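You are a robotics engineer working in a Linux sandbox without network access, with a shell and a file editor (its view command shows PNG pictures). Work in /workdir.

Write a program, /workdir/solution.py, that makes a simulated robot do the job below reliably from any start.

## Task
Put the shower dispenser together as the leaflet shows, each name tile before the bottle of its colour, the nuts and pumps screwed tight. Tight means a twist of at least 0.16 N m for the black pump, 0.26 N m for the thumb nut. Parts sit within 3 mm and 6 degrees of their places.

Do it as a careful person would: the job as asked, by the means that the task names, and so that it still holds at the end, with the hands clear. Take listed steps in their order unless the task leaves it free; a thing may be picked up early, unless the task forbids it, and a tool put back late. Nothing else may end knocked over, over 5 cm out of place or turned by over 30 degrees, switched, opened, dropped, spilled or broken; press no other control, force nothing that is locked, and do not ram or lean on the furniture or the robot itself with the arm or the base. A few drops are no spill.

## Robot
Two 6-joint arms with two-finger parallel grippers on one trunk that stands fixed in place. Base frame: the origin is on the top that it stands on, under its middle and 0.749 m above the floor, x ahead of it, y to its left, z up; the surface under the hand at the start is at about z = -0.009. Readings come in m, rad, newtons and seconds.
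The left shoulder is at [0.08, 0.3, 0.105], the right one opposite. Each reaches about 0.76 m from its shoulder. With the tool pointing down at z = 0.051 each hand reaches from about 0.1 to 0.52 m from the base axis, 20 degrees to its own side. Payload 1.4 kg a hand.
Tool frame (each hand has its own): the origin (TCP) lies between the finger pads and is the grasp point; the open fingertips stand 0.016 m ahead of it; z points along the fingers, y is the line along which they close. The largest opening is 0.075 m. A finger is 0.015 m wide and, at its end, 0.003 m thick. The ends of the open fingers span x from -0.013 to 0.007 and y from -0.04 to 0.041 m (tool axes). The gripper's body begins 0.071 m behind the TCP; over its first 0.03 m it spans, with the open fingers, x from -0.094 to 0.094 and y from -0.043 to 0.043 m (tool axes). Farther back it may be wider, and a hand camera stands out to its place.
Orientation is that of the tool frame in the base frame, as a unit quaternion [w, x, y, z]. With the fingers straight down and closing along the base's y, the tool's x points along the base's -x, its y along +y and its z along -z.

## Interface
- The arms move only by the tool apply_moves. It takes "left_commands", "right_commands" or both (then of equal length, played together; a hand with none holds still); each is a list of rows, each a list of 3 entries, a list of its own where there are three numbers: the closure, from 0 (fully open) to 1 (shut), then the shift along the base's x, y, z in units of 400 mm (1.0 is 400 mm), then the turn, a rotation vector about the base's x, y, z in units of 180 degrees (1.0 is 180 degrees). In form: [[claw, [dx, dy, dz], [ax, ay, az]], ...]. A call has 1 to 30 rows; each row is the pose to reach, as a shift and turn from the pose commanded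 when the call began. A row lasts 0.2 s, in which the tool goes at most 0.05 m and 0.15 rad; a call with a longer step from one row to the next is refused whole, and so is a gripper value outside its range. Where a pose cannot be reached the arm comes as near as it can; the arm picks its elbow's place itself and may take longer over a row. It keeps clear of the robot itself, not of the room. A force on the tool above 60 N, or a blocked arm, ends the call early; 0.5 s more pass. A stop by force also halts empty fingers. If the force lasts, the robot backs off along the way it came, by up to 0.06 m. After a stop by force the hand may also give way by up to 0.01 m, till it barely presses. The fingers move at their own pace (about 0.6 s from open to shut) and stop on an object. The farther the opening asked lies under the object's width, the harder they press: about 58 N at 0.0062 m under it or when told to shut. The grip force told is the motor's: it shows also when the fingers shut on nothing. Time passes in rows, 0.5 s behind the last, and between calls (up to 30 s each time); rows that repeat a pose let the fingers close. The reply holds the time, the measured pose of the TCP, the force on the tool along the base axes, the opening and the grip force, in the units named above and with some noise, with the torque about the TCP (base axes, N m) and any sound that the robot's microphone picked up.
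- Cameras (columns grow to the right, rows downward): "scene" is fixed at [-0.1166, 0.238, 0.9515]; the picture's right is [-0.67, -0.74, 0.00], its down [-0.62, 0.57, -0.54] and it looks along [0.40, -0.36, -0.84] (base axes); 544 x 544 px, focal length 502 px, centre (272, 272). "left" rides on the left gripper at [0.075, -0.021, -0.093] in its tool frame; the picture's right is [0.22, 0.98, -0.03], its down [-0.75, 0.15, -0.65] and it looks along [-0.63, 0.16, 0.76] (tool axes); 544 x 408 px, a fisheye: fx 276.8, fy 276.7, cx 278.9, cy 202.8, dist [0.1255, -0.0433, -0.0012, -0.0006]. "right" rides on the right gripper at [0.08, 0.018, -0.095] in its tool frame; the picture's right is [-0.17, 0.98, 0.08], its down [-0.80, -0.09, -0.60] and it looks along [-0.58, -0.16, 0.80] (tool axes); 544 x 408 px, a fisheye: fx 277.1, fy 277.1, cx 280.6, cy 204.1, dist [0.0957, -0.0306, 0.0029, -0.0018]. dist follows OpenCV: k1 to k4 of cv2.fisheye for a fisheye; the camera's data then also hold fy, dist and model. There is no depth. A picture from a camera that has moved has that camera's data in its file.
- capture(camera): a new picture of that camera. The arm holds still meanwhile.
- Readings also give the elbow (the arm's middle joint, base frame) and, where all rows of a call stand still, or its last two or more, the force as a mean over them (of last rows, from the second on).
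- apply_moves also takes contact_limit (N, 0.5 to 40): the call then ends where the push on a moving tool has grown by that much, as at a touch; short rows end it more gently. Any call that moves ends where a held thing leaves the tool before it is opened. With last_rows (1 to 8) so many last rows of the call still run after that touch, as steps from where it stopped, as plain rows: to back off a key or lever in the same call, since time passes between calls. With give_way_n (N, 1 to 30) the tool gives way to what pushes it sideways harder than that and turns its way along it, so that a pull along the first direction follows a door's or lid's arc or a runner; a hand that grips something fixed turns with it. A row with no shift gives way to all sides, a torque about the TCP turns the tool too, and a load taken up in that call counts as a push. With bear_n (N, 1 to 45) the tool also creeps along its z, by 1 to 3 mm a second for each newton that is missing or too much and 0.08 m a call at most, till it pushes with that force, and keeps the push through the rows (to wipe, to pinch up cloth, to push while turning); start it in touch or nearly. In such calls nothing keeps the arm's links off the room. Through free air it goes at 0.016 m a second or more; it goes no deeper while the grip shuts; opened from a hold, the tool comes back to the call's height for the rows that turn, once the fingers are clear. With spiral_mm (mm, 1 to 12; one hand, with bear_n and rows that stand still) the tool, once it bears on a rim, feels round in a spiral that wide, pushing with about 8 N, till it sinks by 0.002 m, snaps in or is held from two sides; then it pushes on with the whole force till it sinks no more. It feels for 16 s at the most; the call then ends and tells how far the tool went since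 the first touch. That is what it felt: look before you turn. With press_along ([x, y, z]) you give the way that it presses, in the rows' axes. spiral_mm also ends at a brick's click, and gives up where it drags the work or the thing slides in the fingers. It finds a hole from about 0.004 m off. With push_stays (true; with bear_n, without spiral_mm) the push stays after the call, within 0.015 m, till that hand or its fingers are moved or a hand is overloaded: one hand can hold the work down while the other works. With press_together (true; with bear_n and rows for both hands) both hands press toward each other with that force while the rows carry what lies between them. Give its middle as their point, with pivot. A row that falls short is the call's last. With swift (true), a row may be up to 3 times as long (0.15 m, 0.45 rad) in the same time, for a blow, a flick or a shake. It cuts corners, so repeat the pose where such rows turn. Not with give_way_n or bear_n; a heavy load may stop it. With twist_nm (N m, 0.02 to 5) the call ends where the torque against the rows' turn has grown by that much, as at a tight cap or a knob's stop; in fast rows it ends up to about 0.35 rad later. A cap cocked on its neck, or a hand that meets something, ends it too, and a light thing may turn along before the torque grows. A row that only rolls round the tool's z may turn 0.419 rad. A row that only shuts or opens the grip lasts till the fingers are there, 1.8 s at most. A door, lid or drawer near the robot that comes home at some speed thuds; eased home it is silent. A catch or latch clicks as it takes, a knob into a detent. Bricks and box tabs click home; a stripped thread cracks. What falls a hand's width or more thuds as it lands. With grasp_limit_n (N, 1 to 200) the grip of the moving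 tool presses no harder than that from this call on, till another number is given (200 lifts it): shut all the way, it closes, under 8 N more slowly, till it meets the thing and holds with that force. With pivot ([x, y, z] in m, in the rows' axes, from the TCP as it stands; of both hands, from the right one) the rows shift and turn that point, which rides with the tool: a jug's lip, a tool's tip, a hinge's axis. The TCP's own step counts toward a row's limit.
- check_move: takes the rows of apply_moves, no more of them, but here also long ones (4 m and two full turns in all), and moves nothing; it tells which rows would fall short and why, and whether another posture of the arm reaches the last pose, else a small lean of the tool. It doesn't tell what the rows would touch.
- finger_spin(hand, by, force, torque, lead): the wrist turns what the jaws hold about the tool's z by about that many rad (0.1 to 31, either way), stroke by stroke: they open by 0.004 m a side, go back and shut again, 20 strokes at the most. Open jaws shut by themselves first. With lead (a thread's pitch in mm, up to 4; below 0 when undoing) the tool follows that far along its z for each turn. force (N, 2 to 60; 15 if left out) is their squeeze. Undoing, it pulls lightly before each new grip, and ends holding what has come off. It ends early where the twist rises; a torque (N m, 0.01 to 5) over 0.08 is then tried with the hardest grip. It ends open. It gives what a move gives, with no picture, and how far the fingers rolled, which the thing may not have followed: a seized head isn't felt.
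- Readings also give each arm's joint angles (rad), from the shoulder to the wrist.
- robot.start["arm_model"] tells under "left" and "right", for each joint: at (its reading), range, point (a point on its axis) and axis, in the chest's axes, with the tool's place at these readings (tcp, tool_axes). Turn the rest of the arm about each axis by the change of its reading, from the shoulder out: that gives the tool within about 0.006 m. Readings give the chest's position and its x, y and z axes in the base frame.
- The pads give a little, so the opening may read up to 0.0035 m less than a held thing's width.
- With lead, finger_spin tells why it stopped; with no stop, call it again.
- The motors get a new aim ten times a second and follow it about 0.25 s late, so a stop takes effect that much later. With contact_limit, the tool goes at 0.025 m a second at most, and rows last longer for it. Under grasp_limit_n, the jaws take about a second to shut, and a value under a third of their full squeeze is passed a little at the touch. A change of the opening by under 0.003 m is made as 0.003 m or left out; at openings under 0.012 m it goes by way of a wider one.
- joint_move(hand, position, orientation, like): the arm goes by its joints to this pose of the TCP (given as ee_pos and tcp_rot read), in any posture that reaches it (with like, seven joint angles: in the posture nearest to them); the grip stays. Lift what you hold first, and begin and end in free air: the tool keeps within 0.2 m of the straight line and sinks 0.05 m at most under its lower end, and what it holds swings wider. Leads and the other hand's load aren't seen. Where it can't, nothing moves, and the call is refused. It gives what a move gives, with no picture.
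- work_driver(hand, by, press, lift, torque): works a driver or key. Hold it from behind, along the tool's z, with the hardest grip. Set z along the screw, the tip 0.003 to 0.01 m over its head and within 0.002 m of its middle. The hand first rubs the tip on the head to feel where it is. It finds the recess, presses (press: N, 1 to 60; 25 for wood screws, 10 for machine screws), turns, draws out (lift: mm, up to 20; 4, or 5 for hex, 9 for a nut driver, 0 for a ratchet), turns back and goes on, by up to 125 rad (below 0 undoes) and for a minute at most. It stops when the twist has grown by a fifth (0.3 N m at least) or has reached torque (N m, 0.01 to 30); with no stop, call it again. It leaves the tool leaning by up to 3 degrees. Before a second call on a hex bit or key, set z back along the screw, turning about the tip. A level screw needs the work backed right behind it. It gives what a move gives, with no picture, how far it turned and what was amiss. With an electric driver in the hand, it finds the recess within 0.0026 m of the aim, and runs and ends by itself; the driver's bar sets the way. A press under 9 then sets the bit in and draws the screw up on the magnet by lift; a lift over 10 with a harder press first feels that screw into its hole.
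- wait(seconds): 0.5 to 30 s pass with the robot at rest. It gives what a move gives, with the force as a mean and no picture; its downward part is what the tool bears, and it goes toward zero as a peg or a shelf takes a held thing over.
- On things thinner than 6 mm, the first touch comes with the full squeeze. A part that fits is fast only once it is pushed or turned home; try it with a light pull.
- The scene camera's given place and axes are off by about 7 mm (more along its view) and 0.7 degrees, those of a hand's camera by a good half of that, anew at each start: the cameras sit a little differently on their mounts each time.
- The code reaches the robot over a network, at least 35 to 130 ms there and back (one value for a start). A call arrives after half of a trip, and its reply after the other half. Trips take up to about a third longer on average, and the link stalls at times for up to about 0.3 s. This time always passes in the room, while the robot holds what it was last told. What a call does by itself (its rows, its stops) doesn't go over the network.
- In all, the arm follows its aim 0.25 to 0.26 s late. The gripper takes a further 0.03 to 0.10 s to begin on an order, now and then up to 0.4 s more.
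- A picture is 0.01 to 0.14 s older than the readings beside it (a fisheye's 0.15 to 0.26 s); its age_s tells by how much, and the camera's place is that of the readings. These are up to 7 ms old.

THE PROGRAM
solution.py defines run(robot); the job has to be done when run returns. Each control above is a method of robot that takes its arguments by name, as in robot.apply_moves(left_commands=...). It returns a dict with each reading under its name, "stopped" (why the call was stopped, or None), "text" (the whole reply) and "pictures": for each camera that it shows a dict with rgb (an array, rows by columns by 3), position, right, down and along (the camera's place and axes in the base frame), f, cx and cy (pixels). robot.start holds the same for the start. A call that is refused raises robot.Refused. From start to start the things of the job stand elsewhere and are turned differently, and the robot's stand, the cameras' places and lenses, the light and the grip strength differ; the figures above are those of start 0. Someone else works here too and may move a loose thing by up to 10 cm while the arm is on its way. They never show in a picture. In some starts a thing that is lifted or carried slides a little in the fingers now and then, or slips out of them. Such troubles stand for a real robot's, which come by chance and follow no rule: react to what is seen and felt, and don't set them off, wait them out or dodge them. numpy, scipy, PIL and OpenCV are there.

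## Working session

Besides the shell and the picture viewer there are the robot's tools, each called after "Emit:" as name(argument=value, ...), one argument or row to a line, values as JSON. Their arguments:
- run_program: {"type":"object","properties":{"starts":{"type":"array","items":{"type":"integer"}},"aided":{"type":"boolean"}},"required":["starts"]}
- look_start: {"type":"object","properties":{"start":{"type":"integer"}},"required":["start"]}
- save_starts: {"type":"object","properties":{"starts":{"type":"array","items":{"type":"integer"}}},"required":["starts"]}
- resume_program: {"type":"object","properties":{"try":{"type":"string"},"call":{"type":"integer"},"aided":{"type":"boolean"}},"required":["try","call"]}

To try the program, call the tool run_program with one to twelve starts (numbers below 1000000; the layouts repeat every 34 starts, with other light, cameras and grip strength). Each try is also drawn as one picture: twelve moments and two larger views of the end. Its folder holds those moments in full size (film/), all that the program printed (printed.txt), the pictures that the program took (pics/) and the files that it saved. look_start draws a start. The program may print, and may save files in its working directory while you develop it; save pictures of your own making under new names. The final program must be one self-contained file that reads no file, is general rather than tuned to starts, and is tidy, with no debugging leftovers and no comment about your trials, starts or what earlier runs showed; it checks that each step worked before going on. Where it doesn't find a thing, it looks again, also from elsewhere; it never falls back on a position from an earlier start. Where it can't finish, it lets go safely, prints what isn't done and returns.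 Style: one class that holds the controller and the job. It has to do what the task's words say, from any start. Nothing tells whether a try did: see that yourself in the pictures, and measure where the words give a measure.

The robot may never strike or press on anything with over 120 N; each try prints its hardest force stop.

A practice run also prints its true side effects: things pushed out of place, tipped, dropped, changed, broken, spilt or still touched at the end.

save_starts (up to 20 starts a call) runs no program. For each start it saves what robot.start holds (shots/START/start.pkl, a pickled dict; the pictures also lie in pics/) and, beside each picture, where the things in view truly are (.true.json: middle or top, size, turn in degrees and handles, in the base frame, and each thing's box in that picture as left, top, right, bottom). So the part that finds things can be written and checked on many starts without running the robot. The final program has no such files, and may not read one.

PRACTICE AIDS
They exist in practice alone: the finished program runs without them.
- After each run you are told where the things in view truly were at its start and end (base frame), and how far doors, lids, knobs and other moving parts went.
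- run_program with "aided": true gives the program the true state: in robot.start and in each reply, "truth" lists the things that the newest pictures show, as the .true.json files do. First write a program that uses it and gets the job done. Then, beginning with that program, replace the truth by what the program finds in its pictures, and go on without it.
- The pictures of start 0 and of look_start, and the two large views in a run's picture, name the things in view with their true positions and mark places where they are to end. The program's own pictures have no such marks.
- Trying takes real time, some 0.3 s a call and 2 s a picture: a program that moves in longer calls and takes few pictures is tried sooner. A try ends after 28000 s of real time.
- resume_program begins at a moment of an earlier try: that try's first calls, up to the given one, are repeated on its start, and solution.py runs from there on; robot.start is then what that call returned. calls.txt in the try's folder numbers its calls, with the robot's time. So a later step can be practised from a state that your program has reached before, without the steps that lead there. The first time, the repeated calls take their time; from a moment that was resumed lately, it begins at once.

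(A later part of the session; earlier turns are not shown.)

```bash
cd /workdir && wc -l src/*.py && cat src/25_parts.py src/45_grips.py
```

```text
   116 src/00_geometry.py
   135 src/10_arm.py
   120 src/20_shapes.py
   103 src/25_parts.py
   150 src/30_vision.py
   133 src/35_calibration.py
   161 src/40_finding.py
    63 src/45_grips.py
   117 src/50_motion.py
    86 src/55_paths.py
   244 src/60_seeing.py
    85 src/65_planning.py
   252 src/70_handling.py
    85 src/80_job.py
  1850 total
# ---------------------------------------------------------------- the dispenser
# Nominal sizes; one common scale is measured on the stand. The stand's x runs from
# left to right, its y from the name tiles to the bottles. A part's origin is the
# middle of its underside (for a pump, of its collar's).

PITCH, ROW_Y, SLOT_Y, POST_X = 0.0751, 0.016, -0.0402, 0.1302
FLOOR_Z, PLATE_Z, POST_Z, STUD_Z = 0.008, 0.028, 0.114, 0.13
BODY_Z, NECK_Z, BAR_Z, NUT_Z, COLLAR_Z, TUBE_Z, TILE_Z = 0.1044, 0.132, 0.006, 0.015, 0.0185, -0.085, 0.034
TABLE_SIZE, LEAFLET_SIZE, LEAFLET_SLOPE = (1.3, 0.85), (0.42, 0.3), 60 * DEG
PLACES = (-PITCH, 0, PITCH)
# The range of turns in which a thing's front faces the robot.
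FACING = (-165 * DEG, -15 * DEG)
# Where step 2 shows the three bottles, in parts of the leaflet's half width and of its height.
LEAFLET_BOTTLES = np.array([(-0.32, 0.685, 0), (-0.228, 0.675, 0), (-0.135, 0.665, 0)])
# For each kind of thing: how many there are, and what share of its outline must be seen.
STOCK = {"stand": (1, 0.55), "pump holder": (1, 0.2), "tile holder": (1, 0.35), "bar": (1, 0.56),
         "bottle": (3, 0.42), "tile": (3, 0.35), "pump": (3, 0.38), "nut": (2, 0.33)}

# Where the parts come to rest in the stand, in the order of the leaflet.
SEATS = {"bottle": [(x, ROW_Y, FLOOR_Z) for x in PLACES], "bar": [(0, ROW_Y, POST_Z)],
         "nut": [(x, ROW_Y, 0.1266) for x in (-POST_X, POST_X)],
         "pump": [(x, ROW_Y, 0.1315) for x in (0, -PITCH, PITCH)],
         "tile": [(x, SLOT_Y, 0.016) for x in PLACES]}
THREADS = {"nut": Record(turns=6.9, travel=0.0066, torque=0.26), "pump": Record(turns=1.7, travel=0.0065, torque=0.16)}


def pieces_of(kind):
    if kind == "stand":
        pieces = [box((0, 0, PLATE_Z / 2), (0.3, 0.11, PLATE_Z), 0.009)]
        for x in PLACES:
            pieces += [recess((x, ROW_Y, PLATE_Z), 0.0497, 0.0497, 0.0085),
                       recess((x, SLOT_Y, PLATE_Z), 0.0475, 0.0074, 0.008)]
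        for x in (-POST_X, POST_X):
            pieces += [cylinder(x, ROW_Y, PLATE_Z, POST_Z, 0.007, 0.01, ends=()),
                       cylinder(x, ROW_Y, POST_Z, STUD_Z, 0.003, 0.005, ends=())]
        return pieces
    if kind == "bottle":
        return [box((0, 0, BODY_Z / 2), (0.0477, 0.0477, BODY_Z), 0.0062, 0.0035),
                cylinder(0, 0, BODY_Z, NECK_Z, 0.011, 0.003, ends=()), rim(NECK_Z * Z, 0.0077, count=36)]
    if kind == "bar":
        return ([box((0, 0, BAR_Z / 2), (0.2895, 0.0377, BAR_Z), 0.009)]
                + [rim((x, 0, BAR_Z), 0.013, contrast=ANY) for x in PLACES]
                + [rim((x, 0, BAR_Z), 0.004, count=8) for x in (-POST_X, POST_X)])
    if kind == "nut":
        return [cylinder(0, 0, 0.004, NUT_Z, 0.013, 0.004, YELLOW, count=32), rim(NUT_Z * Z, 0.0032, count=10),
                cylinder(0, 0, 0, 0.004, 0.008, 0.004, YELLOW, (-1,))]
    if kind == "pump":
        return [cylinder(0, 0, 0, COLLAR_Z, 0.0154, 0.004, DARK), cylinder(0, 0, 0.034, 0.045, 0.0103, 0.004, DARK),
                cylinder(0, 0, COLLAR_Z, 0.034, 0.0045, 0.014, ends=()),
                cylinder(0, 0, TUBE_Z, 0, 0.0022, 0.005, ANY, (-1,), 6),
                box((0.019, 0, 0.0413), (0.022, 0.0057, 0.0057), 0.003, 0.0024, DARK)]
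    if kind == "tile":
        return [box((0, 0, TILE_Z / 2), (0.046, 0.006, TILE_Z), 0.003)]
    if kind == "tile holder":
        return [box((0, 0, 0.008), (0.22, 0.05, 0.016), 0.008, contrast=YELLOW)]
    if kind == "pump holder":
        return [box(centre, size, 0.01, contrast=YELLOW) for centre, size in (
            ((0, 0, 0.004), (0.21, 0.08, 0.008)), ((0, 0, 0.095), (0.21, 0.05, 0.01)),
            ((-0.1, 0, 0.05), (0.01, 0.05, 0.1)), ((0.1, 0, 0.05), (0.01, 0.05, 0.1)))]
    if kind == "bar rest":
        return [box((x, 0, 0.006), (0.02, 0.05, 0.012), 1) for x in (-0.09, 0.09)]
    if kind == "table":
        return [(box((0, 0, -0.02), TABLE_SIZE + (0.04,), 1)[0], recess(0 * Z, *TABLE_SIZE, 0.02, ANY)[1])]
    if kind == "walls":
        return [box(centre, (2, 2, 2), 9) for centre in ((-1.8, 0, 0), (1.75, 0, 0), (0, 1.42, 0))]
    behind = box((0, LEAFLET_SIZE[1] / 2, -0.05), LEAFLET_SIZE + (0.1,), 1)[0]
    return [(behind, recess((0, LEAFLET_SIZE[1] / 2, 0), *LEAFLET_SIZE, 0.01, LIGHT)[1])]


def rests_of(kind, scale):
    """The ways in which a thing may lie on the table, the usual one first."""
    return {
        "bottle": [shift(), shift(z=0.024 * scale) @ turn("y", 90 * DEG)],
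        "bar": [shift(z=0.012 * scale), shift()],
        "nut": [shift(), shift(z=0.013 * scale) @ turn("y", 90 * DEG)],
        "pump": [shift(z=0.018 * scale) @ turn("y", -98 * DEG), shift(z=0.024 * scale) @ turn("y", -92 * DEG)],
        "tile": [shift(z=0.003 * scale) @ turn("x", 90 * DEG), shift()],
        "pump holder": [shift(), shift(z=0.105 * scale) @ turn("y", 90 * DEG)],
    }.get(kind, [shift()])


def make_thing(kind, pose, scale=1.0, pieces=None):
    """A thing in the room. Once it is fitted, seat is its pose in the stand's frame."""
    return Record(kind=kind, pose=pose, shape=make_shape(pieces or pieces_of(kind), scale), seat=None,
                  inspected=False, failures=[], turned=0.0, tight=kind not in THREADS)


def hand_of(arm):
    """The gripper, as a thing that hides others."""
    fingers = [box((x, sign * (arm.opening + thick) / 2, z), (0.012 - 2 * x, thick, size), 1) for sign in (1, -1)
               for x, z, thick, size in ((-0.006, 0.008, 0.006, 0.018), (-0.017, -0.014, 0.012, 0.028))]
    return make_thing("robot", arm.tool, pieces=fingers + [box((-0.04, 0, -0.13), (0.092, 0.08, 0.204), 1),
                                                           box((0.05, 0, -0.115), (0.12, 0.07, 0.05), 1)])


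def robot_fixtures(arms):
    """The scene camera's pole and the arms' feet."""
    ends = [cylinder(x, 0, bottom, top, radius, 1) for x, bottom, top, radius in (
        (0, 0, 0.065, 0.058), (0, 0, 0.12, 0.044), (-0.155, 0.52, 1, 0.07))]
    foot = [box((0, 0, -0.08), size, 1) for size in ((0.048, 0.228, 0.08), (0.088, 0.2, 0.08), (0.088, 0.11, 0.18))]
    return [make_thing("robot", shift(), pieces=ends),
            make_thing("robot", shift(z=0.105) @ turn("y", -0.346), pieces=[cylinder(0, 0, 0, 0.46, 0.027, 1)]),
            *(make_thing("robot", arm.base, pieces=foot) for arm in arms)]
# ---------------------------------------------------------------- grips
# turns: the ways round its axis (deg) in which the part is the same to the fingers.
# holds: the height of the point held, the part's width there, how far out on the fingers it lies, the turn
#   (deg) of the fingers round the part, and the hold's cost.
# leans: of the tool against the part's axis (deg), the best one first; above zero the camera is on top.
# back: how far the open hand stands off. lever: how far from its axis the part has to fit.
# mouths: where it may stick on the way down: the height over its seat, the level on the part that sticks, its play.
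# tilts: by how much (deg) its top may lean to the stand's front as it goes in.

LIFT = 0.025
GRIPS = {
    "bottle": Record(turns=range(0, 360, 90), tilts=(0,),
                     holds=((0.09, 0.0475, 0, 0, 0), (0.07, 0.0475, 0, 0, 0), (0.05, 0.0475, 0, 0, 0.5),
                            (0.092, 0.0475, 0.012, 0, 3), *((0.12, 0.022, 0.007, around, 8) for around in (0, 30, 60))),
                     leans=(0, -85, -70, -55, -40, -30, -20, -10, 10, 20, 30, 45, 60, 70, 80),
                     back=0.045, weight=0.8, lever=0.024, mouths=((0.02, 0, 0.0012),)),
    "bar": Record(turns=(0, 180), tilts=(0, 2, 4), holds=((0.006, 0.038, 0.008, 0, 0), (0.006, 0.038, 0.0115, 0, 2)),
                  leans=(0, -40, -30, -20, -10, 10, 20, 30, 40),
                  back=0.035, weight=1.5, lever=0.09, mouths=((0.026, 0, 0.0015), (0.016, 0, 0.0011))),
    "nut": Record(turns=range(0, 360, 15), tilts=(0,),
                  holds=((0.0105, 0.026, 0.008, 0, 0), (0.0125, 0.026, 0.008, 0, 0.5)),
                  leans=(0, -80, -65, -50, -40, -30, -20, -10, 10, 20, 35, 50, 65, 80),
                  back=0.035, weight=0.3, lever=0.007, mouths=((0.0034, 0, 0.001),)),
    "pump": Record(turns=range(0, 360, 12), tilts=(0,),
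                   holds=((0.011, 0.031, 0.007, 0, 0), (0.005, 0.031, 0.009, 0, 1), (0.014, 0.031, 0.01, 0, 0.7),
                          (-0.03, 0.0044, 0.008, 0, 4), (-0.055, 0.0044, 0.008, 0, 5), (-0.078, 0.0044, 0.008, 0, 7),
                          (0.04, 0.02, 0.009, 0, 8)),
                   leans=(-60, -130, -115, -100, -88, -80, -70, -48, -36, 36, 48, 60, 72, 84, 100, 115, 130),
                   back=0.04, weight=0.3, lever=0.01, mouths=((0.0935, TUBE_Z, 0.004), (0.0085, 0, 0.0012))),
    "tile": Record(turns=(0, 180), tilts=(0, 3, 6),
                   holds=((0.026, 0.046, 0.007, 90, 0), (0.03, 0.046, 0.009, 90, 0.5), (0.027, 0.046, 0.0138, 90, 2),
                          (0.028, 0.006, 0.006, 0, 3), (0.026, 0.046, 0.016, 90, 6)),
                   leans=(-35, -85, -75, -60, -45, -25, -15, 0, 15, 25, 35, 45, 55, 70, 85),
                   back=0.035, weight=0.1, lever=0.03, mouths=((0.012, 0, 0.0009),)),
}


def grips_of(part, scale):
    """The ways (hold and lean x turn) to hold the part: the tool's poses in its frame, the widths and the costs."""
    spec, solids = GRIPS[part.kind], part.shape.solids
    ways = np.array([(*hold, lean * DEG) for hold in spec.holds for lean in spec.leans]) * [scale, scale, 1, 1, 1, 1]
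    height, width, out, around, cost, lean = ways.T[..., None]
    poses = shift(z=height) @ turn("z", (around + spec.turns) * DEG) @ turn("y", np.pi + lean) @ shift(0.002, 0, -out)
    out_of_sight = 60 * np.maximum(-height * np.sin(lean) - 0.025, 0)
    costs = np.tile(cost + out_of_sight + (np.abs(lean) - np.abs(lean[0])) ** 2, len(spec.turns))
    for row, tools, (level, size, *_) in zip(costs, poses, ways):
        untouched = solids[(solids[:, 0] != 0) | (np.abs(solids[:, 2] - level) > solids[:, 5] + 1e-6)]
        for bodies, opening, margin in ((solids, size + SPARE, 0.003), (untouched, size, 0.0048 * scale)):
            balls = carry(tools, hand_balls(0, opening)).reshape(-1, 4)
            free = distance_to(bodies, balls[:, :3]) - balls[:, 3]
            row[free.reshape(len(row), -1).min(1) < margin] = np.inf
    return poses, np.broadcast_to(width, costs.shape), costs


def squeeze(free, snug, least, price):
    """The cost of so little room: 5 where it is snug, then up to the price more, and infinite under the least."""
    cost = 5 * snug / np.maximum(free, snug) + price * np.maximum(snug - free, 0) / (snug - least)
    return np.where(free > least, cost, np.inf)


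def rise_of(part, scale):
    """How far over its seat the part is lined up."""
    return GRIPS[part.kind].mouths[0][0] * scale + 0.011
```

```bash
cd /workdir && cat src/70_handling.py src/80_job.py
```

```text
    # ------------------------------------------------------------ handling

    def take(self, move):
        """Grip the part after a last look at it."""
        arm, part, back = move.arm, move.part, shift(z=-GRIPS[move.part.kind].back)
        self.move, part.inspected = move, False
        if np.isinf(move.cost):
            raise RuntimeError("the %s is out of reach" % part.kind)
        self.open_to(arm, move.width + SPARE)
        self.travel(arm, joint_angles(arm.base, part.pose @ move.grip @ back))
        views = [self.look(arm)]
        if part.seat is not None:
            self.set_stand(self.see_stand(views, False))
            part.pose = self.see_seated(views, part, 0.001)
        elif self.refit(views, part, (0.008, 0.004, 0.002)) < 0.7 * STOCK[part.kind][1]:
            raise RuntimeError("the %s is not where it was" % part.kind)
        move.origin, goal = part.pose, part.pose @ move.grip
        self.settle(arm, goal @ back, 0.002)
        self.glide(arm, goal)
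        self.settle(arm, goal)
        if length(gap(arm.tool, goal)[:3]) > 0.005:
            self.glide(arm, goal @ back)
            raise RuntimeError("something keeps the fingers from the %s" % part.kind)
        slack = gap(invert(move.grip), invert(arm.tool) @ part.pose) * [1, 0, 1, 0, 1, 0]
        arm.part, arm.width, arm.grasp = part, move.width, invert(nudge(invert(move.grip), slack))
        self.open_to(arm, 0)
        self.check_grip(arm)

    def holds(self, arm):
        return -min(0.005, 0.8 * arm.width) < arm.opening - arm.width < 0.003

    def check_grip(self, arm):
        if not self.holds(arm):
            raise RuntimeError("the %s is not in the fingers as it should be" % arm.part.kind)

    def edge_away(self, arm, goal):
        """Glide toward the goal as far as the arm reaches and comes no nearer to anything than it should."""
        q = np.r_[[arm.q], joint_angles(arm.base, between(arm.tool, goal, 0.008))]
        free = self.clearances(arm, q, self.besides(arm.part))
        fine = (self.room(arm, q) > -0.06) & (free > np.minimum(free[0], 0) - 0.004).all(1)
        if fine[1]:
            self.follow(arm, q[1:][np.logical_and.accumulate(fine[1:])])

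    def let_go(self, arm):
        part, arm.part = arm.part, None
        self.open_to(arm, max(arm.width, arm.opening) + SPARE)
        self.edge_away(arm, arm.tool @ shift(z=-GRIPS[part.kind].back))

    def see_held(self, arm, views):
        """Correct the held part's pose in the fingers, also where it has slid or swung between them."""
        self.check_grip(arm)
        part, axes = arm.part, arm.tool[:3, :3]
        steps = np.kron(np.eye(2), axes)
        steps[:3, 3:] = np.cross(axes.T, part.pose[:3, 3] - arm.tool[:3, 3]).T
        wobble = {"bottle": 0.01 * (len(views) > 1), "tile": 0.03}.get(part.kind, 0.01)
        spread = steps * [0.001, 0.0005, 0.001, wobble, 0.02, wobble]
        slides = [(x, 0, z, 0, 0, 0) for x in (0, -4, 4, -8, 8) for z in (0, -4, 4, 8)]
        slides += [(0, 0, 0, 0, swing, 0) for swing in (-12, -8, -4, 4, 8, 12)]
        fits = [fit_outline(views, part.shape, nudge(part.pose, spread @ slide), spread, (0.004, 0.002, 0.001),
                            self.besides(part), 0.02) for slide in slides]
        best = max(fits, key=lambda fit: fit.share - (fit is not fits[0]) * 0.8 / (fit.count + 1) ** 0.5)
        part.pose, arm.grasp = best.pose, invert(best.pose) @ arm.tool
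        return best.share

    def put_down(self, arm, spot):
        part = arm.part
        self.travel(arm, joint_angles(arm.base, shift(z=LIFT) @ spot @ arm.grasp))
        if part.kind != "pump":
            self.see_held(arm, [self.look(arm)])
        self.glide(arm, shift(z=-0.002) @ spot @ arm.grasp, 0.005)
        self.settle(arm, shift(z=-0.002) @ spot @ arm.grasp, 0.002)
        self.let_go(arm)
        part.pose = spot

    def watch(self, arm, level):
        """Bring the other hand's camera to where it sees the held part from the side, down to this level."""
        part, hand, (_, across, ahead, place) = arm.part, hand_of(arm), arm.tool[:3].T
        point, marks = 0.3 * place + 0.7 * apply(part.pose, level * Z)[0], apply(part.pose, part.shape.edges[::9, :3])

        def dislike(ways):
            seen = np.mean([~hidden_by(hand.shape, hand.pose, mark, point + 0.2 * ways, 0.001) for mark in marks], 0)
            return -4 * np.abs(ways @ across) - ways @ ahead - 25 * np.minimum(seen, 0.3)

        _, other, q = self.viewpoint(self.other(arm), point, 0.18 - level / 2, dislike, self.besides(part))
        self.open_to(other, 0.013)
        with contextlib.suppress(RuntimeError):
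            self.travel(other, q)

    def sight(self, arm, seat):
        """Look at the held part and the stand together, with the other hand too if that stands by.

        For a pump, the stand counts as being where its bottle is.
        """
        on_bottle = arm.part.kind == "pump"
        views = [self.look(eye) for eye in (arm, self.other(arm)) if not self.parked(eye)]
        self.set_stand(self.see_stand(views[:1], not on_bottle))
        for view in views[1:]:
            view.pose = self.stand.pose @ invert(self.see_stand([view], not on_bottle)) @ view.pose
        self.see_held(arm, views)
        if on_bottle:
            bottle = min(self.fitted("bottle"), key=lambda bottle: abs(bottle.seat[0, 3] - seat[0, 3]))
            self.set_stand(self.see_seated(views, bottle, 0.0003) @ invert(bottle.seat))

    def height_over(self, arm, seat):
        return (invert(self.stand.pose) @ arm.part.pose - seat)[2, 3]

    def hover(self, arm, aim, level, tolerance):
        """Hold the part where a short dip brings it to the aim, most exactly so at this level of the part.

        What the shoulder alone can make good counts little.
        """
        goal, point = self.stand.pose @ aim @ arm.grasp, apply(invert(arm.grasp), level * Z)[0]
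        q = joint_angles(arm.base, goal)
        if not self.room(arm, q) > -0.04:
            raise RuntimeError("the seat is out of reach with this grip")
        sweep = jacobian(arm.base, q, apply(goal, point)[0])[:3, 1]
        q[1] += (0.002 + 4 * tolerance) / sweep[2]
        weights = np.diag([1, 1, 0.25, 0.02, 0.02, GRIPS[arm.part.kind].lever])
        weights[:2, 2] = -sweep[:2] / sweep[2]
        self.settle(arm, tool_pose(arm.base, q), tolerance, point, weights)

    def peck(self, arm, seat, mouth, level, play):
        """Dip the part at the mouth, each time a little farther aside, until it goes in; says whether it did."""
        inside = max(mouth - 0.004, mouth / 2)
        for n in range(8):
            aside = 0.55 * play * n ** 0.5 * np.exp(2.4j * n)
            self.sight(arm, seat)
            self.hover(arm, shift(aside.real, aside.imag, mouth) @ seat, level, 0.4 * play)
            self.dip(arm, max(self.height_over(arm, seat) - mouth, 0) + 0.004)
            if self.height_over(arm, seat) > mouth - 0.001:
                self.dip(arm, 0.006)
            for _ in range(2):
                before = self.height_over(arm, seat)
                if before > inside - 0.002:
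                    self.glide(arm, shift(z=-min(mouth, 0.007) - 0.002) @ arm.tool, 0.003)
                if self.height_over(arm, seat) > before - 0.003:
                    break
            if self.height_over(arm, seat) < inside + 0.002:
                self.sight(arm, seat)
                if self.height_over(arm, seat) < inside:
                    return True
            top = max(self.height_over(arm, seat), mouth)
            self.glide(arm, self.stand.pose @ shift(z=top + 0.009) @ seat @ arm.grasp, 0.005)
        return False

    def lower(self, arm, seat, height):
        """Lower the part bit by bit to this height over its seat, as long as it follows."""
        before = np.inf
        while height + 0.001 < self.height_over(arm, seat) < before - 0.002:
            before = self.height_over(arm, seat)
            self.glide(arm, self.stand.pose @ shift(z=max(before - 0.016, height)) @ seat @ arm.grasp, 0.005)

    def insert(self, arm, seat, watched):
        """Aim the part by sight and work it down into its seat; says whether it got there."""
        for n, (mouth, level, play) in enumerate(self.scale * np.array(GRIPS[arm.part.kind].mouths)):
            if n:
                self.park(self.other(arm))
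                self.lower(arm, seat, mouth + 0.006)
                if self.height_over(arm, seat) > mouth + 0.015:
                    return False
            if watched:
                self.watch(arm, level)
            if not n:
                self.sight(arm, seat)
                self.hover(arm, shift(z=mouth) @ seat, level, 0.0012)
            if not self.peck(arm, seat, mouth, level, play):
                return False
        self.lower(arm, seat, -0.002)
        return self.height_over(arm, seat) < 0.005 and length(gap(self.stand.pose @ seat, arm.part.pose)[:2]) < 0.005

    def withdraw(self, arm, seat):
        """Raise the held part out of its seat; says whether it is clear of it."""
        for _ in range(4):
            depth = rise_of(arm.part, self.scale) - self.height_over(arm, seat)
            if depth < 0.005 or length(gap(self.stand.pose @ seat, arm.part.pose)[:2]) > 0.03:
                return True
            self.edge_away(arm, shift(z=depth + 0.003) @ arm.tool)
        return False

    def fit(self, arm, seat):
        """Carry the held part to its seat, put it in and see that it is there."""
        part, rise = arm.part, shift(z=rise_of(arm.part, self.scale))
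        self.travel(arm, joint_angles(arm.base, rise @ self.stand.pose @ seat @ arm.grasp))
        for watched in (part.kind not in ("bottle", "bar"), True, True):
            if self.insert(arm, seat, watched):
                self.let_go(arm)
                part.seat = upright(seat)
                return self.confirm(part)
            self.withdraw(arm, seat)
        raise RuntimeError("the %s does not go in" % part.kind)

    def fit_at_seat(self, views, part):
        """The best fit of a part that should be in its seat but may have stuck beside the mouth."""
        stuck = turn("z", np.arange(6))[:, :3, 0] * 0.004 + GRIPS[part.kind].mouths[-1][0] * Z
        fits = [fit_outline(views, part.shape, shift(*offset) @ part.pose, flat(0.002, 0.03, up, 0.02),
                            (0.004, 0.003, 0.002), self.besides(part))
                for offsets, up in (([0 * Z], 0.0005), (stuck, 0.003)) for offset in offsets]
        return max(fits, key=lambda fit: fit.share + 0.05 * (fit is fits[0]))

    def confirm(self, part):
        """Check that the part sits in its seat; if it doesn't, it counts as loose again unless it is screwed fast."""
        views = []
        for _ in range(2):
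            top = apply(self.stand.pose @ part.seat, part.shape.high * Z)[0]
            views += self.look_at(top, 0.13 + part.shape.radius, 2, part)
            self.set_stand(self.see_stand(views))
            fit = self.fit_at_seat(views, part)
            miss, part.pose = gap(part.pose, fit.pose), fit.pose
            if fit.share > 0.7 * STOCK[part.kind][1] and length(miss[:3]) < 0.004 and length(miss[3:5]) < 6 * DEG:
                if part.kind == "pump":
                    nozzle = yaw_of(invert(self.stand.pose) @ best_roll(views, part, self.besides(part)))
                    part.seat = shift(*part.seat[:3, 3]) @ turn("z", nozzle)
                return self.set_stand(self.stand.pose)
        if not (part.tight and part.turned):
            part.seat, part.turned = None, 0.0
        raise RuntimeError("the %s does not sit in its place" % part.kind)

    def stroke(self, move):
        """Grip the seated part, turn it clockwise and let go; says whether the twist that it needs was reached."""
        arm, part, thread = move.arm, move.part, THREADS[move.part.kind]
        self.take(move)
        start, axis = arm.tool, shift(*part.pose[:3, 3])
        angles = np.linspace(0, move.angle, int(move.angle / 0.11) + 2)
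        aims = joint_angles(arm.base, axis @ turn("z", -angles) @ invert(axis) @ start)
        aims = aims[np.logical_and.accumulate(self.room(arm, aims) > -0.03)]
        if len(aims) < 2:
            raise RuntimeError("the wrist can't turn the %s from here" % part.kind)
        lead = 0.8 * lead_for(arm, aims[1:], np.tanh(np.diff(aims, axis=0) / 0.0033))
        resisted = self.send(arm, aims[1:] + lead, twist_nm=TWIST_MARGIN * thread.torque)
        turned = (0.5 - yaw_of(arm.tool @ invert(start))) % (2 * np.pi) - 0.5
        shares = np.minimum([part.turned, part.turned + turned], 2 * np.pi * thread.turns) / (2 * np.pi * thread.turns)
        part.seat = part.seat @ self.scaled(0, 0, thread.travel * (shares[0] - shares[1]))
        part.seat = part.seat @ turn("z", -turned * (part.kind == "pump"))
        part.turned += turned
        self.let_go(arm)
        self.set_stand(self.stand.pose)
        return resisted

    def screw(self, part):
        """Turn the seated part until it has run down its thread and has twice resisted with the twist asked for."""
        run_down, resisted = 2 * np.pi * THREADS[part.kind].turns, 0
        move = self.plan_stroke(part)
        for _ in range(60):
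            resisted = (resisted + 1) * self.stroke(move)
            if resisted > 1 or part.turned > run_down + 4 * np.pi * (len(part.failures) + 1):
                break
            if part.kind == "pump":
                move = self.plan_stroke(part)
        part.tight = resisted > 1 and (part.turned > 0.75 * run_down or len(part.failures) > 2)
        self.confirm(part)
        if not part.tight:
            raise RuntimeError("the %s does not come tight as it should" % part.kind)
    # ------------------------------------------------------------ the steps

    def choices(self, kind):
        """The loose parts of this kind, each with the seat that it would go to next."""
        seats = [self.scaled(*place) for place in SEATS[kind]]
        if kind in ("bottle", "tile"):
            by_colour = sorted(self.all_of(kind), key=lambda part: part.redness)
            return [(part, seats[place]) for part, place in zip(by_colour, self.order) if part.seat is None]
        empty = [seat for seat in seats if all(abs(part.seat[0, 3] - seat[0, 3]) > 0.01 for part in self.fitted(kind))]
        return [(part, seat) for part in self.loose(kind) for seat in empty[:1 if len(empty) > 2 else 2]]

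    def left_to_do(self, kind):
        return len(SEATS[kind]) - sum(part.tight for part in self.fitted(kind))

    def advance(self, kind):
        """Do the next thing for the parts of this kind."""
        for part in self.fitted(kind):
            if not part.tight:
                return self.screw(part)
        self.locate(kind)
        move = min((self.plan(part, seat) for part, seat in self.choices(kind)), key=lambda move: move.cost)
        if move.cost > 12 and kind == "nut":
            self.locate("pump")
            for pump, seat in self.choices("pump"):
                if clearance(np.r_[centre_of(move.part), 0.03][None, None], pump)[0] < 0:
                    move = self.plan(pump, seat, True)
                    break
        self.take(move)
        self.glide(move.arm, shift(z=LIFT) @ move.arm.tool)
        if move.spot is None:
            return self.fit(move.arm, move.seat)
        return self.put_down(move.arm, move.spot)

    def free_hands(self):
        """Put down what a hand still carries, or let go of what it grips."""
        for arm in self.arms:
            part = arm.part
            if not part:
                continue
            lifted = length(gap(self.move.origin, part.pose)[:3]) > 0.008
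            if part.seat is None and lifted and self.holds(arm) and self.withdraw(arm, self.move.seat):
                spots = np.r_[[self.move.origin], self.free_spots(part, self.move.origin)]
                costs = self.access(arm, part, spots @ arm.grasp, arm.width, LIFT) + self.random.random(len(spots))
                self.put_down(arm, spots[np.argmin(np.r_[99, costs[1:]])])
            else:
                self.let_go(arm)
                if part.seat is None and lifted:
                    self.things = self.besides(part)

    def complete(self, kind):
        """Fit all parts of this kind, taking up the work anew after each mishap."""
        mishaps, upset = 0, False
        for _ in range(40):
            if not self.left_to_do(kind):
                return
            try:
                if upset:
                    self.free_hands()
                    self.relocate_stand()
                upset, self.move = False, None
                self.advance(kind)
            except (RuntimeError, self.robot.Refused) as mishap:
                print("Mishap:", mishap)
                mishaps, upset = mishaps + (1 if self.move else 4), True
                if self.move:
                    self.move.part.failures.append((self.move.arm, self.move.arm.tool))
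                if mishaps > 11:
                    break
        raise RuntimeError("giving up on the %ss" % kind)

    def run(self):
        """Do the job, leave the hands clear and say what isn't done."""
        steps = [self.take_stock] + [functools.partial(self.complete, kind) for kind in SEATS]
        for stage in (steps, [self.free_hands], *([functools.partial(self.park, arm)] for arm in self.arms)):
            try:
                for step in stage:
                    step()
            except (RuntimeError, self.robot.Refused) as reason:
                print("Stopped:", reason)
        undone = ["%d x %s" % (self.left_to_do(kind), kind) for kind in SEATS if self.left_to_do(kind)]
        print("Not done: " + ", ".join(undone) if undone else "The dispenser is assembled.")


def run(robot):
    DispenserAssembly(robot).run()
```

```bash
cd /workdir && cat src/50_motion.py src/55_paths.py src/65_planning.py
```

```text
# ---------------------------------------------------------------- the job

# How much more twist is given than is asked for.
TWIST_MARGIN = 1.25
PARKED = np.array([0, -0.45, 1.15, 1.33, 0, 0])
# Postures (shoulder to roll) that keep the hand high and near its base, and the swings to look from.
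SURVEY = (((-0.1, 1.3, 1.45, -0.8, 1.9), (-1.4, -0.7, 0, 0.7, 1.4)), ((-0.5, 1.9, 1.45, -1.2, 1.7), (1.2, 0, -1.2)),
          ((-0.3, 1.45, 1.45, 0, 0), (-0.8, 0, 0.8)), ((-0.5, 1.9, 1.45, 1.2, -1.7), (1.2, 0, -1.2)),
          ((-0.1, 1.3, 1.45, 0.8, -1.9), (-1.4, -0.7, 0, 0.7, 1.4)))


class DispenserAssembly:
    """Controls both arms and does the job. A step that doesn't work raises RuntimeError."""

    def __init__(self, robot):
        self.robot = robot
        self.random = np.random.default_rng(0)
        self.arms = [make_arm(robot.start, "left", 1), make_arm(robot.start, "right", -1)]
        self.things = []
        self.stand = self.table = self.order = self.reply = self.move = None
        self.scale = 1.0
        self.read(robot.start)

    # ------------------------------------------------------------ moving

    def read(self, reply):
        """Take in the readings and work out where the hands truly are."""
        self.reply = reply
        for arm in self.arms:
            reading = read_joints(reply, arm.name, arm.side)
            arm.heading = np.clip(arm.heading + (reading[0] - arm.reading[0]) / TRIM_MEAN[10], -1, 1)
            arm.reading = reading
            arm.q = reading + self.error(arm, reading)
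            arm.tool = tool_pose(arm.base, arm.q)
            arm.opening = reply[arm.name + "_gripper_width"]
            if arm.part:
                arm.part.pose = arm.tool @ invert(arm.grasp)

    def error(self, arm, q):
        return error_terms(q, arm.heading) @ arm.trim[JOINT_TRIMS]

    def sag(self, arm, q):
        """How far the joints give under the part that the hand holds."""
        weight = GRIPS[arm.part.kind].weight if arm.part else 0.0
        return -weight * jacobian(arm.base, q, tool_pose(arm.base, q)[:3, 3])[2] / STIFFNESS

    def send(self, arm, aims, **options):
        """Command these true joint angles, one row for each; says whether a limit on the twist ended the move."""
        if not (self.room(arm, np.array(aims)) > -0.15).all():
            raise RuntimeError("a pose is out of reach")
        commands = np.clip([q - self.error(arm, q) - self.sag(arm, q) for q in aims], JOINT_LOW, JOINT_HIGH)
        commands = subdivide([arm.command, *commands], 0.048)
        for first in range(0, len(commands), 30):
            origin, batch = tool_pose(arm.stated_base, arm.command), commands[first:first + 30]
            steps = [gap(origin, pose) for pose in tool_pose(arm.stated_base, batch)]
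            rows = [[arm.closure, (step[:3] / 0.4).tolist(), (step[3:] / np.pi).tolist()] for step in steps]
            self.read(self.robot.apply_moves(**{arm.name + "_commands": rows}, **options))
            arm.command, stop = batch[-1], self.reply["stopped"] or ""
            if stop or "out of reach" in self.reply["text"]:
                self.hold_still(arm)
                if "torque" not in stop and (stop or length(arm.reading - commands[-1]) > 0.08):
                    raise RuntimeError(stop or "the %s arm falls short" % arm.name)
                return bool(stop)
        return False

    def hold_still(self, stopped):
        """Make the measured poses the commanded ones, which are unknown for both arms once one has been stopped."""
        for arm in (self.other(stopped), stopped):
            arm.command = arm.reading
            with contextlib.suppress(self.robot.Refused):
                self.read(self.robot.joint_move(hand=arm.name, position=self.reply[arm.name + "_ee_pos"],
                                                orientation=self.reply[arm.name + "_tcp_rot"],
                                                like=self.reply[arm.name + "_joint angles"]))

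    def follow(self, arm, aims):
        """Move through these joint angles, each joint's command leading by its friction."""
        leading = aims + 0.88 * lead_for(arm, aims, np.tanh(np.diff([arm.q, *aims], axis=0) * len(aims) / 0.004))
        self.send(arm, [*leading, leading[-1], leading[-1], aims[-1]])

    def glide(self, arm, goal, step=0.008):
        """Move the tool in a straight line, by step (m) in each row."""
        self.follow(arm, joint_angles(arm.base, between(arm.tool, goal, step)))

    def settle(self, arm, goal, tolerance=0.001, point=0 * Z, weights=np.diag([1, 1, 0.5, 0.03, 0.03, 0.03])):
        """Coax a few joints at a time through their friction until this point of the tool is where it should be.

        What the friction turns out to be beyond the expected is kept as the arm's drag.
        """
        goal = goal @ shift(*point)
        choices = weights @ jacobian(arm.base, arm.q, goal[:3, 3]) * JOINT_SETS[:, None]
        for _ in range(9):
            miss, start = weights @ gap(arm.tool @ shift(*point), goal), arm.q
            if np.abs(miss).max() < tolerance:
                return
            steps = np.linalg.pinv(choices) @ miss * JOINT_SETS
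            leads = lead_for(arm, [start], np.sign(steps))
            doubts = JERK * np.abs(leads) + 0.1 * np.abs(steps)
            left = np.c_[dot(choices, steps[:, None]) - miss, length(choices * doubts[:, None])]
            best = (length(left) + (self.room(arm, start + steps) < min(self.room(arm, start), -0.005) - 1e-4)).argmin()
            step = steps[best] / max(1, length(steps[best]) / 0.08)
            self.send(arm, [start + step + np.clip(0.2 * step, -0.002, 0.002) + leads[best]] * 3 + [start + step])
            made = (arm.q - start) * np.sign(step)
            lack = np.clip(0.6 * (np.abs(step) - made), -0.008, 0.008) + 0.0015 * (made < 0.0015)
            arm.drag = np.clip(arm.drag + lack * [step < 0, step > 0], -0.5 * DEAD_BAND, 0.025)
        arm.drag = 0.5 * arm.drag

    def dip(self, arm, depth):
        """Lower or raise the hand by the shoulder alone, which keeps its aim."""
        angle = -depth / jacobian(arm.base, arm.q, arm.tool[:3, 3])[2, 1]
        self.follow(arm, arm.q + np.outer(np.linspace(0, angle, 5)[1:], np.eye(6)[1]))

    def open_to(self, arm, opening, force=200):
        arm.closure = float(np.clip(1 - opening / FULL_OPENING, 0, 1))
        for _ in range(4):
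            self.send(arm, [arm.q] * 2, grasp_limit_n=force)
            if abs(arm.opening - opening) < 0.003 or self.reply[arm.name + "_finger_force"] > min(0.8 * force, 25):
                return
    # ------------------------------------------------------------ keeping clear

    def other(self, arm):
        return self.arms[arm is self.arms[0]]

    def besides(self, *excepted):
        return [thing for thing in self.things if not any(thing is other for other in excepted)]

    def room(self, arm, q):
        """How far the joints are from their limits; negative where they can't take these angles."""
        points, axes, _ = linkage(shift(), q)
        outreach = dot(points[..., 4, :], np.cross(axes[..., 1, :], Z))
        q = q - arm.trim[:6]
        room = np.minimum(np.minimum(q - JOINT_LOW, JOINT_HIGH - q).min(-1) - 0.03, 4 * (outreach - 0.06))
        return np.nan_to_num(room, nan=-1.0)

    def balls(self, arm, q, opening=None):
        """Balls that fill the hand (as it is, or empty with this opening) and the arm, for each row of joint angles."""
        points, axes, tool = linkage(arm.base, q)
        local = hand_balls(arm.side, opening or arm.opening)
        if arm.part and not opening:
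            edges = arm.part.shape.edges[::7]
            local = np.r_[local, np.c_[apply(invert(arm.grasp), edges[:, :3]), edges[:, 12]]]
        return carry(tool, local), link_balls(points, axes)

    def clearances(self, arm, q, things, opening=None):
        """For each row of joint angles, the distances (up to 0.04) to each thing, to both arms and to the table.

        With an opening, this looks ahead to an empty hand that works while the other arm is parked.
        While a bottle is unaccounted for, the table counts as that high.
        """
        hand, links = self.balls(arm, q, opening)
        balls = np.concatenate([hand, links[:, 2:]], 1)
        posture = PARKED if opening else self.other(arm).q
        others = np.concatenate(self.balls(self.other(arm), posture[None]), 1)[0] + [0, 0, 0, 0.015]
        other = make_thing("robot", shift(), pieces=[cluster(np.r_[others[:-30:5], others[-30:]])])
        columns = [clearance(balls, thing) for thing in [*things, other]]
        offsets, upper_arm = hand[..., :3] - links[:, :1, :3], links[:, 3:4, :3] - links[:, :1, :3]
        offsets -= np.clip(dot(offsets, upper_arm) / dot(upper_arm, upper_arm), 0, 1)[..., None] * upper_arm
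        table = 0.12 * (self.missing("bottle") > 0)
        columns += [(length(offsets) - hand[..., 3]).min(1) - 0.045, (balls[..., 2] - balls[..., 3]).min(1) - table]
        return np.minimum(np.stack(columns, 1), 0.04)

    def route(self, arm, goal):
        """A clear joint path to the goal: the shortest in a random road map, whose roads are tested as needed."""
        if not self.room(arm, goal) > -0.03:
            raise RuntimeError("a pose is out of reach")
        ends, things = np.array([arm.q, goal]), self.besides(arm.part)
        tightest = self.clearances(arm, ends, things) - 0.002
        least_room = min(0, self.room(arm, ends).min()) - 0.001

        def clear(q):
            away = length(tool_pose(arm.base, q)[:, None, :3, 3] - tool_pose(arm.base, ends)[:, :3, 3])
            margin = np.minimum((tightest + 6 * berth * away[..., None]).min(1), berth)
            return (self.clearances(arm, q, things) > margin).all(1) & (self.room(arm, q) > least_room)

        for count, berth in ((0, 0.02), (150, 0.02), (400, 0.02), (400, 0.01), (900, 0.005)):
            nodes = self.random.dirichlet([0.4] * 3, count) @ [*ends, PARKED]
            nodes += self.random.normal(size=(count, 6)) * self.random.uniform(0.03, 0.2 + count / 1500, (count, 1))
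            nodes = np.vstack([nodes, *arm.trail[:count]])
            nodes = np.r_[ends, nodes[clear(nodes)]]
            roads = length((nodes[:, None] - nodes) * [1, 1, 0.8, 0.6, 0.5, 0.3]) + 0.05
            path = shortest_way(roads ** (1 + count / 1000), lambda pair: clear(subdivide(nodes[pair], 0.008)).all())
            if path:
                arm.trail = [*nodes[path], *arm.trail[:20]]
                return nodes[path]
        raise RuntimeError("there is no clear way for the %s arm" % arm.name)

    def travel(self, arm, goal):
        """Go to these joint angles by a clear way, slowly where it is tight."""
        if not self.other(arm).part and goal is not PARKED:
            self.park(self.other(arm))
        path, aims, arm.drag = self.route(arm, goal), [], 0.0
        for leg in zip(path, path[1:]):
            steps = subdivide(leg, 0.004)
            free = self.clearances(arm, steps, self.besides(arm.part)).min(1)
            rows = np.cumsum(0.004 / np.clip(1.1 * np.minimum(free, 0.008 * np.arange(len(free), 0, -1)), 0.008, 1))
            aims.extend(steps[np.flatnonzero(np.diff(np.floor(rows), append=-1))])
        self.follow(arm, np.array(aims))

    def parked(self, arm):
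        return np.abs(arm.q - PARKED).max() < 0.1

    def park(self, arm):
        if not self.parked(arm):
            self.travel(arm, PARKED)
    # ------------------------------------------------------------ planning

    def access(self, arm, part, tools, widths, rise):
        """What it costs to take or leave the part with the tool in these poses; infinite where it can't be done.

        The last of the margins to joint limits and to other things may be used up, at a high cost.
        Poses like those in which something has gone wrong with this part cost more.
        """
        back, things, cost = GRIPS[part.kind].back, self.besides(part), np.full(tools.shape[:-2], np.inf)
        for width in np.unique(widths):
            chosen = (widths == width) & (np.abs(tools[..., 2, 1]) < 0.7) & (tools[..., 2, 2] < 0)
            chosen[chosen] = self.room(arm, joint_angles(arm.base, tools[chosen])) > 0.01
            poses = tools[chosen]
            stages = [poses @ shift(z=-back * n / 2) for n in range(3)] + [shift(z=rise / n) @ poses for n in (1, 2)]
            q = joint_angles(arm.base, np.array(stages))
            value = squeeze(self.room(arm, q).min(0), 0.01, -0.02, 10) + 8 * poses[:, 2, 1] ** 2
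            for angles in q:
                left = np.isfinite(value)
                free = self.clearances(arm, angles[left], things, width + SPARE)
                value[left] += squeeze(free[:, :-1].min(1), 0.0006, -0.015, 40) + squeeze(free[:, -1], 4e-4, -0.002, 10)
            cost[chosen] = value
        for failed_arm, tool in part.failures:
            unlike = length(length((tools - tool) * [1.6, 1.6, 1.6, 6]))
            cost += 3 * len(part.failures) * (failed_arm is arm) * np.exp(-unlike ** 2)
        return cost

    def plan_stroke(self, part):
        """The grip from which a seated part can be turned farthest, and how far that is."""
        grips, widths, liking = grips_of(part, self.scale)
        costs = np.array([self.access(arm, part, part.pose @ grips, widths, 0) for arm in self.arms])
        costs += self.whim(part, costs.shape)
        onward = np.array([np.roll(costs, n, -1) for n in range(costs.shape[-1] // 2 + 1)])
        angles = np.linspace(0, np.pi, len(onward))[1:]
        costs = np.maximum.accumulate(onward)[1:] + liking + 8 / angles[:, None, None, None]
        steps, arm, way, around = np.unravel_index(costs.argmin(), costs.shape)
        return Record(cost=costs.min(), part=part, arm=self.arms[arm], grip=grips[way, around], width=widths[way, 0],
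                      angle=angles[steps])

    def free_spots(self, part, lying):
        """Poses on the bare table in which the part, found in the pose lying, may be put down for a while."""
        x, y, yaw = self.random.uniform((0.1, -0.5, 0), (0.5, 0.5, 2 * np.pi), (600, 3)).T
        rests = [shift(), shift(*-lying[:2, 3]) @ lying if lying[2, 2] < 0.5 and lying[2, 3] < 0.03 else shift()]
        if part.kind == "pump":
            rests = rests_of("pump", self.scale)[0] @ turn("z", [-np.arctan2(lying[2, 1], lying[2, 0]), 1.8, -1.8])
        poses = shift(x, y * np.abs(2 * y)) @ turn("z", yaw) @ self.random.choice(rests, len(x))
        points = part.shape.edges[::7, :3]
        balls = carry(poses, np.c_[points, np.full(len(points), 0.02)])
        inside = np.abs(apply(invert(self.table.pose), poses[:, :3, 3])[:, :2]) < np.array(TABLE_SIZE) / 2 - 0.1
        return poses[np.all([clearance(balls, thing) > 0 for thing in self.besides(part)], 0) & inside.all(1)][:80]

    def plan(self, part, seat, aside=False):
        """The best next move for a part: to its seat, or (always, if it is to go aside) to a spot on the way there."""
        grips, widths, liking = grips_of(part, self.scale)
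        tilts = np.array(GRIPS[part.kind].tilts)
        seated = np.concatenate(seat @ turn("x", tilts[:, None, None] * DEG) @ grips, 1)
        take, fit = (np.array([self.access(arm, part, tools, widths[:, :1], rise) for arm in self.arms]) for tools, rise
                     in ((part.pose @ grips, LIFT), (self.stand.pose @ seated, rise_of(part, self.scale))))
        eyes = (seated @ self.arms[0].camera)[..., :3, 3].reshape(-1, 3)
        for thing in self.fitted("bottle", "bar"):
            fit += 1.5 * hidden_by(thing.shape, thing.seat, seat[:3, 3], eyes, 0).reshape(fit.shape[1:])
        fit += tilts.repeat(grips.shape[1])
        take, places = take + liking + self.whim(part, take.shape), [None]
        leave = np.broadcast_to(fit.min(-1, keepdims=True), take.shape)[None]
        visit, costs = leave[:0], take + leave + 99 * aside
        for good_enough in (6, 12, 20):
            if costs.min() < good_enough or costs.min() < take.min() + fit.min() + good_enough - 4:
                break
            useful = np.any([cost < cost.min() + good_enough / 2 for cost in (take, leave[0] + liking)], (0, 1))
            spots = self.free_spots(part, part.pose)
            places.extend(spots)
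            visit = np.r_[visit, np.full((len(spots), *take.shape), np.inf)]
            for n, arm in enumerate(self.arms):
                visit[-len(spots):, n, useful] = self.access(arm, part, spots[:, None] @ grips[useful], widths[useful],
                                                             LIFT)
            for _ in range(2):
                onward = (visit + liking + leave.min(0)).min((1, 2, 3), keepdims=True)
                leave = np.r_[leave[:1], visit + onward + 2]
            costs = np.r_[costs[:1], take + leave[1:]]
        place, arm, way, around = np.unravel_index(costs.argmin(), costs.shape)
        return Record(cost=costs.min(), part=part, arm=self.arms[arm], grip=grips[way, around], width=widths[way, 0],
                      spot=places[place], seat=seated[way, fit[arm, way].argmin()] @ invert(grips[way, around]))

    def whim(self, part, shape):
        """Random costs for each arm and way, so that what has failed is tried differently."""
        return min(len(part.failures), 6) * self.random.random(shape[:2] + (1,))
```

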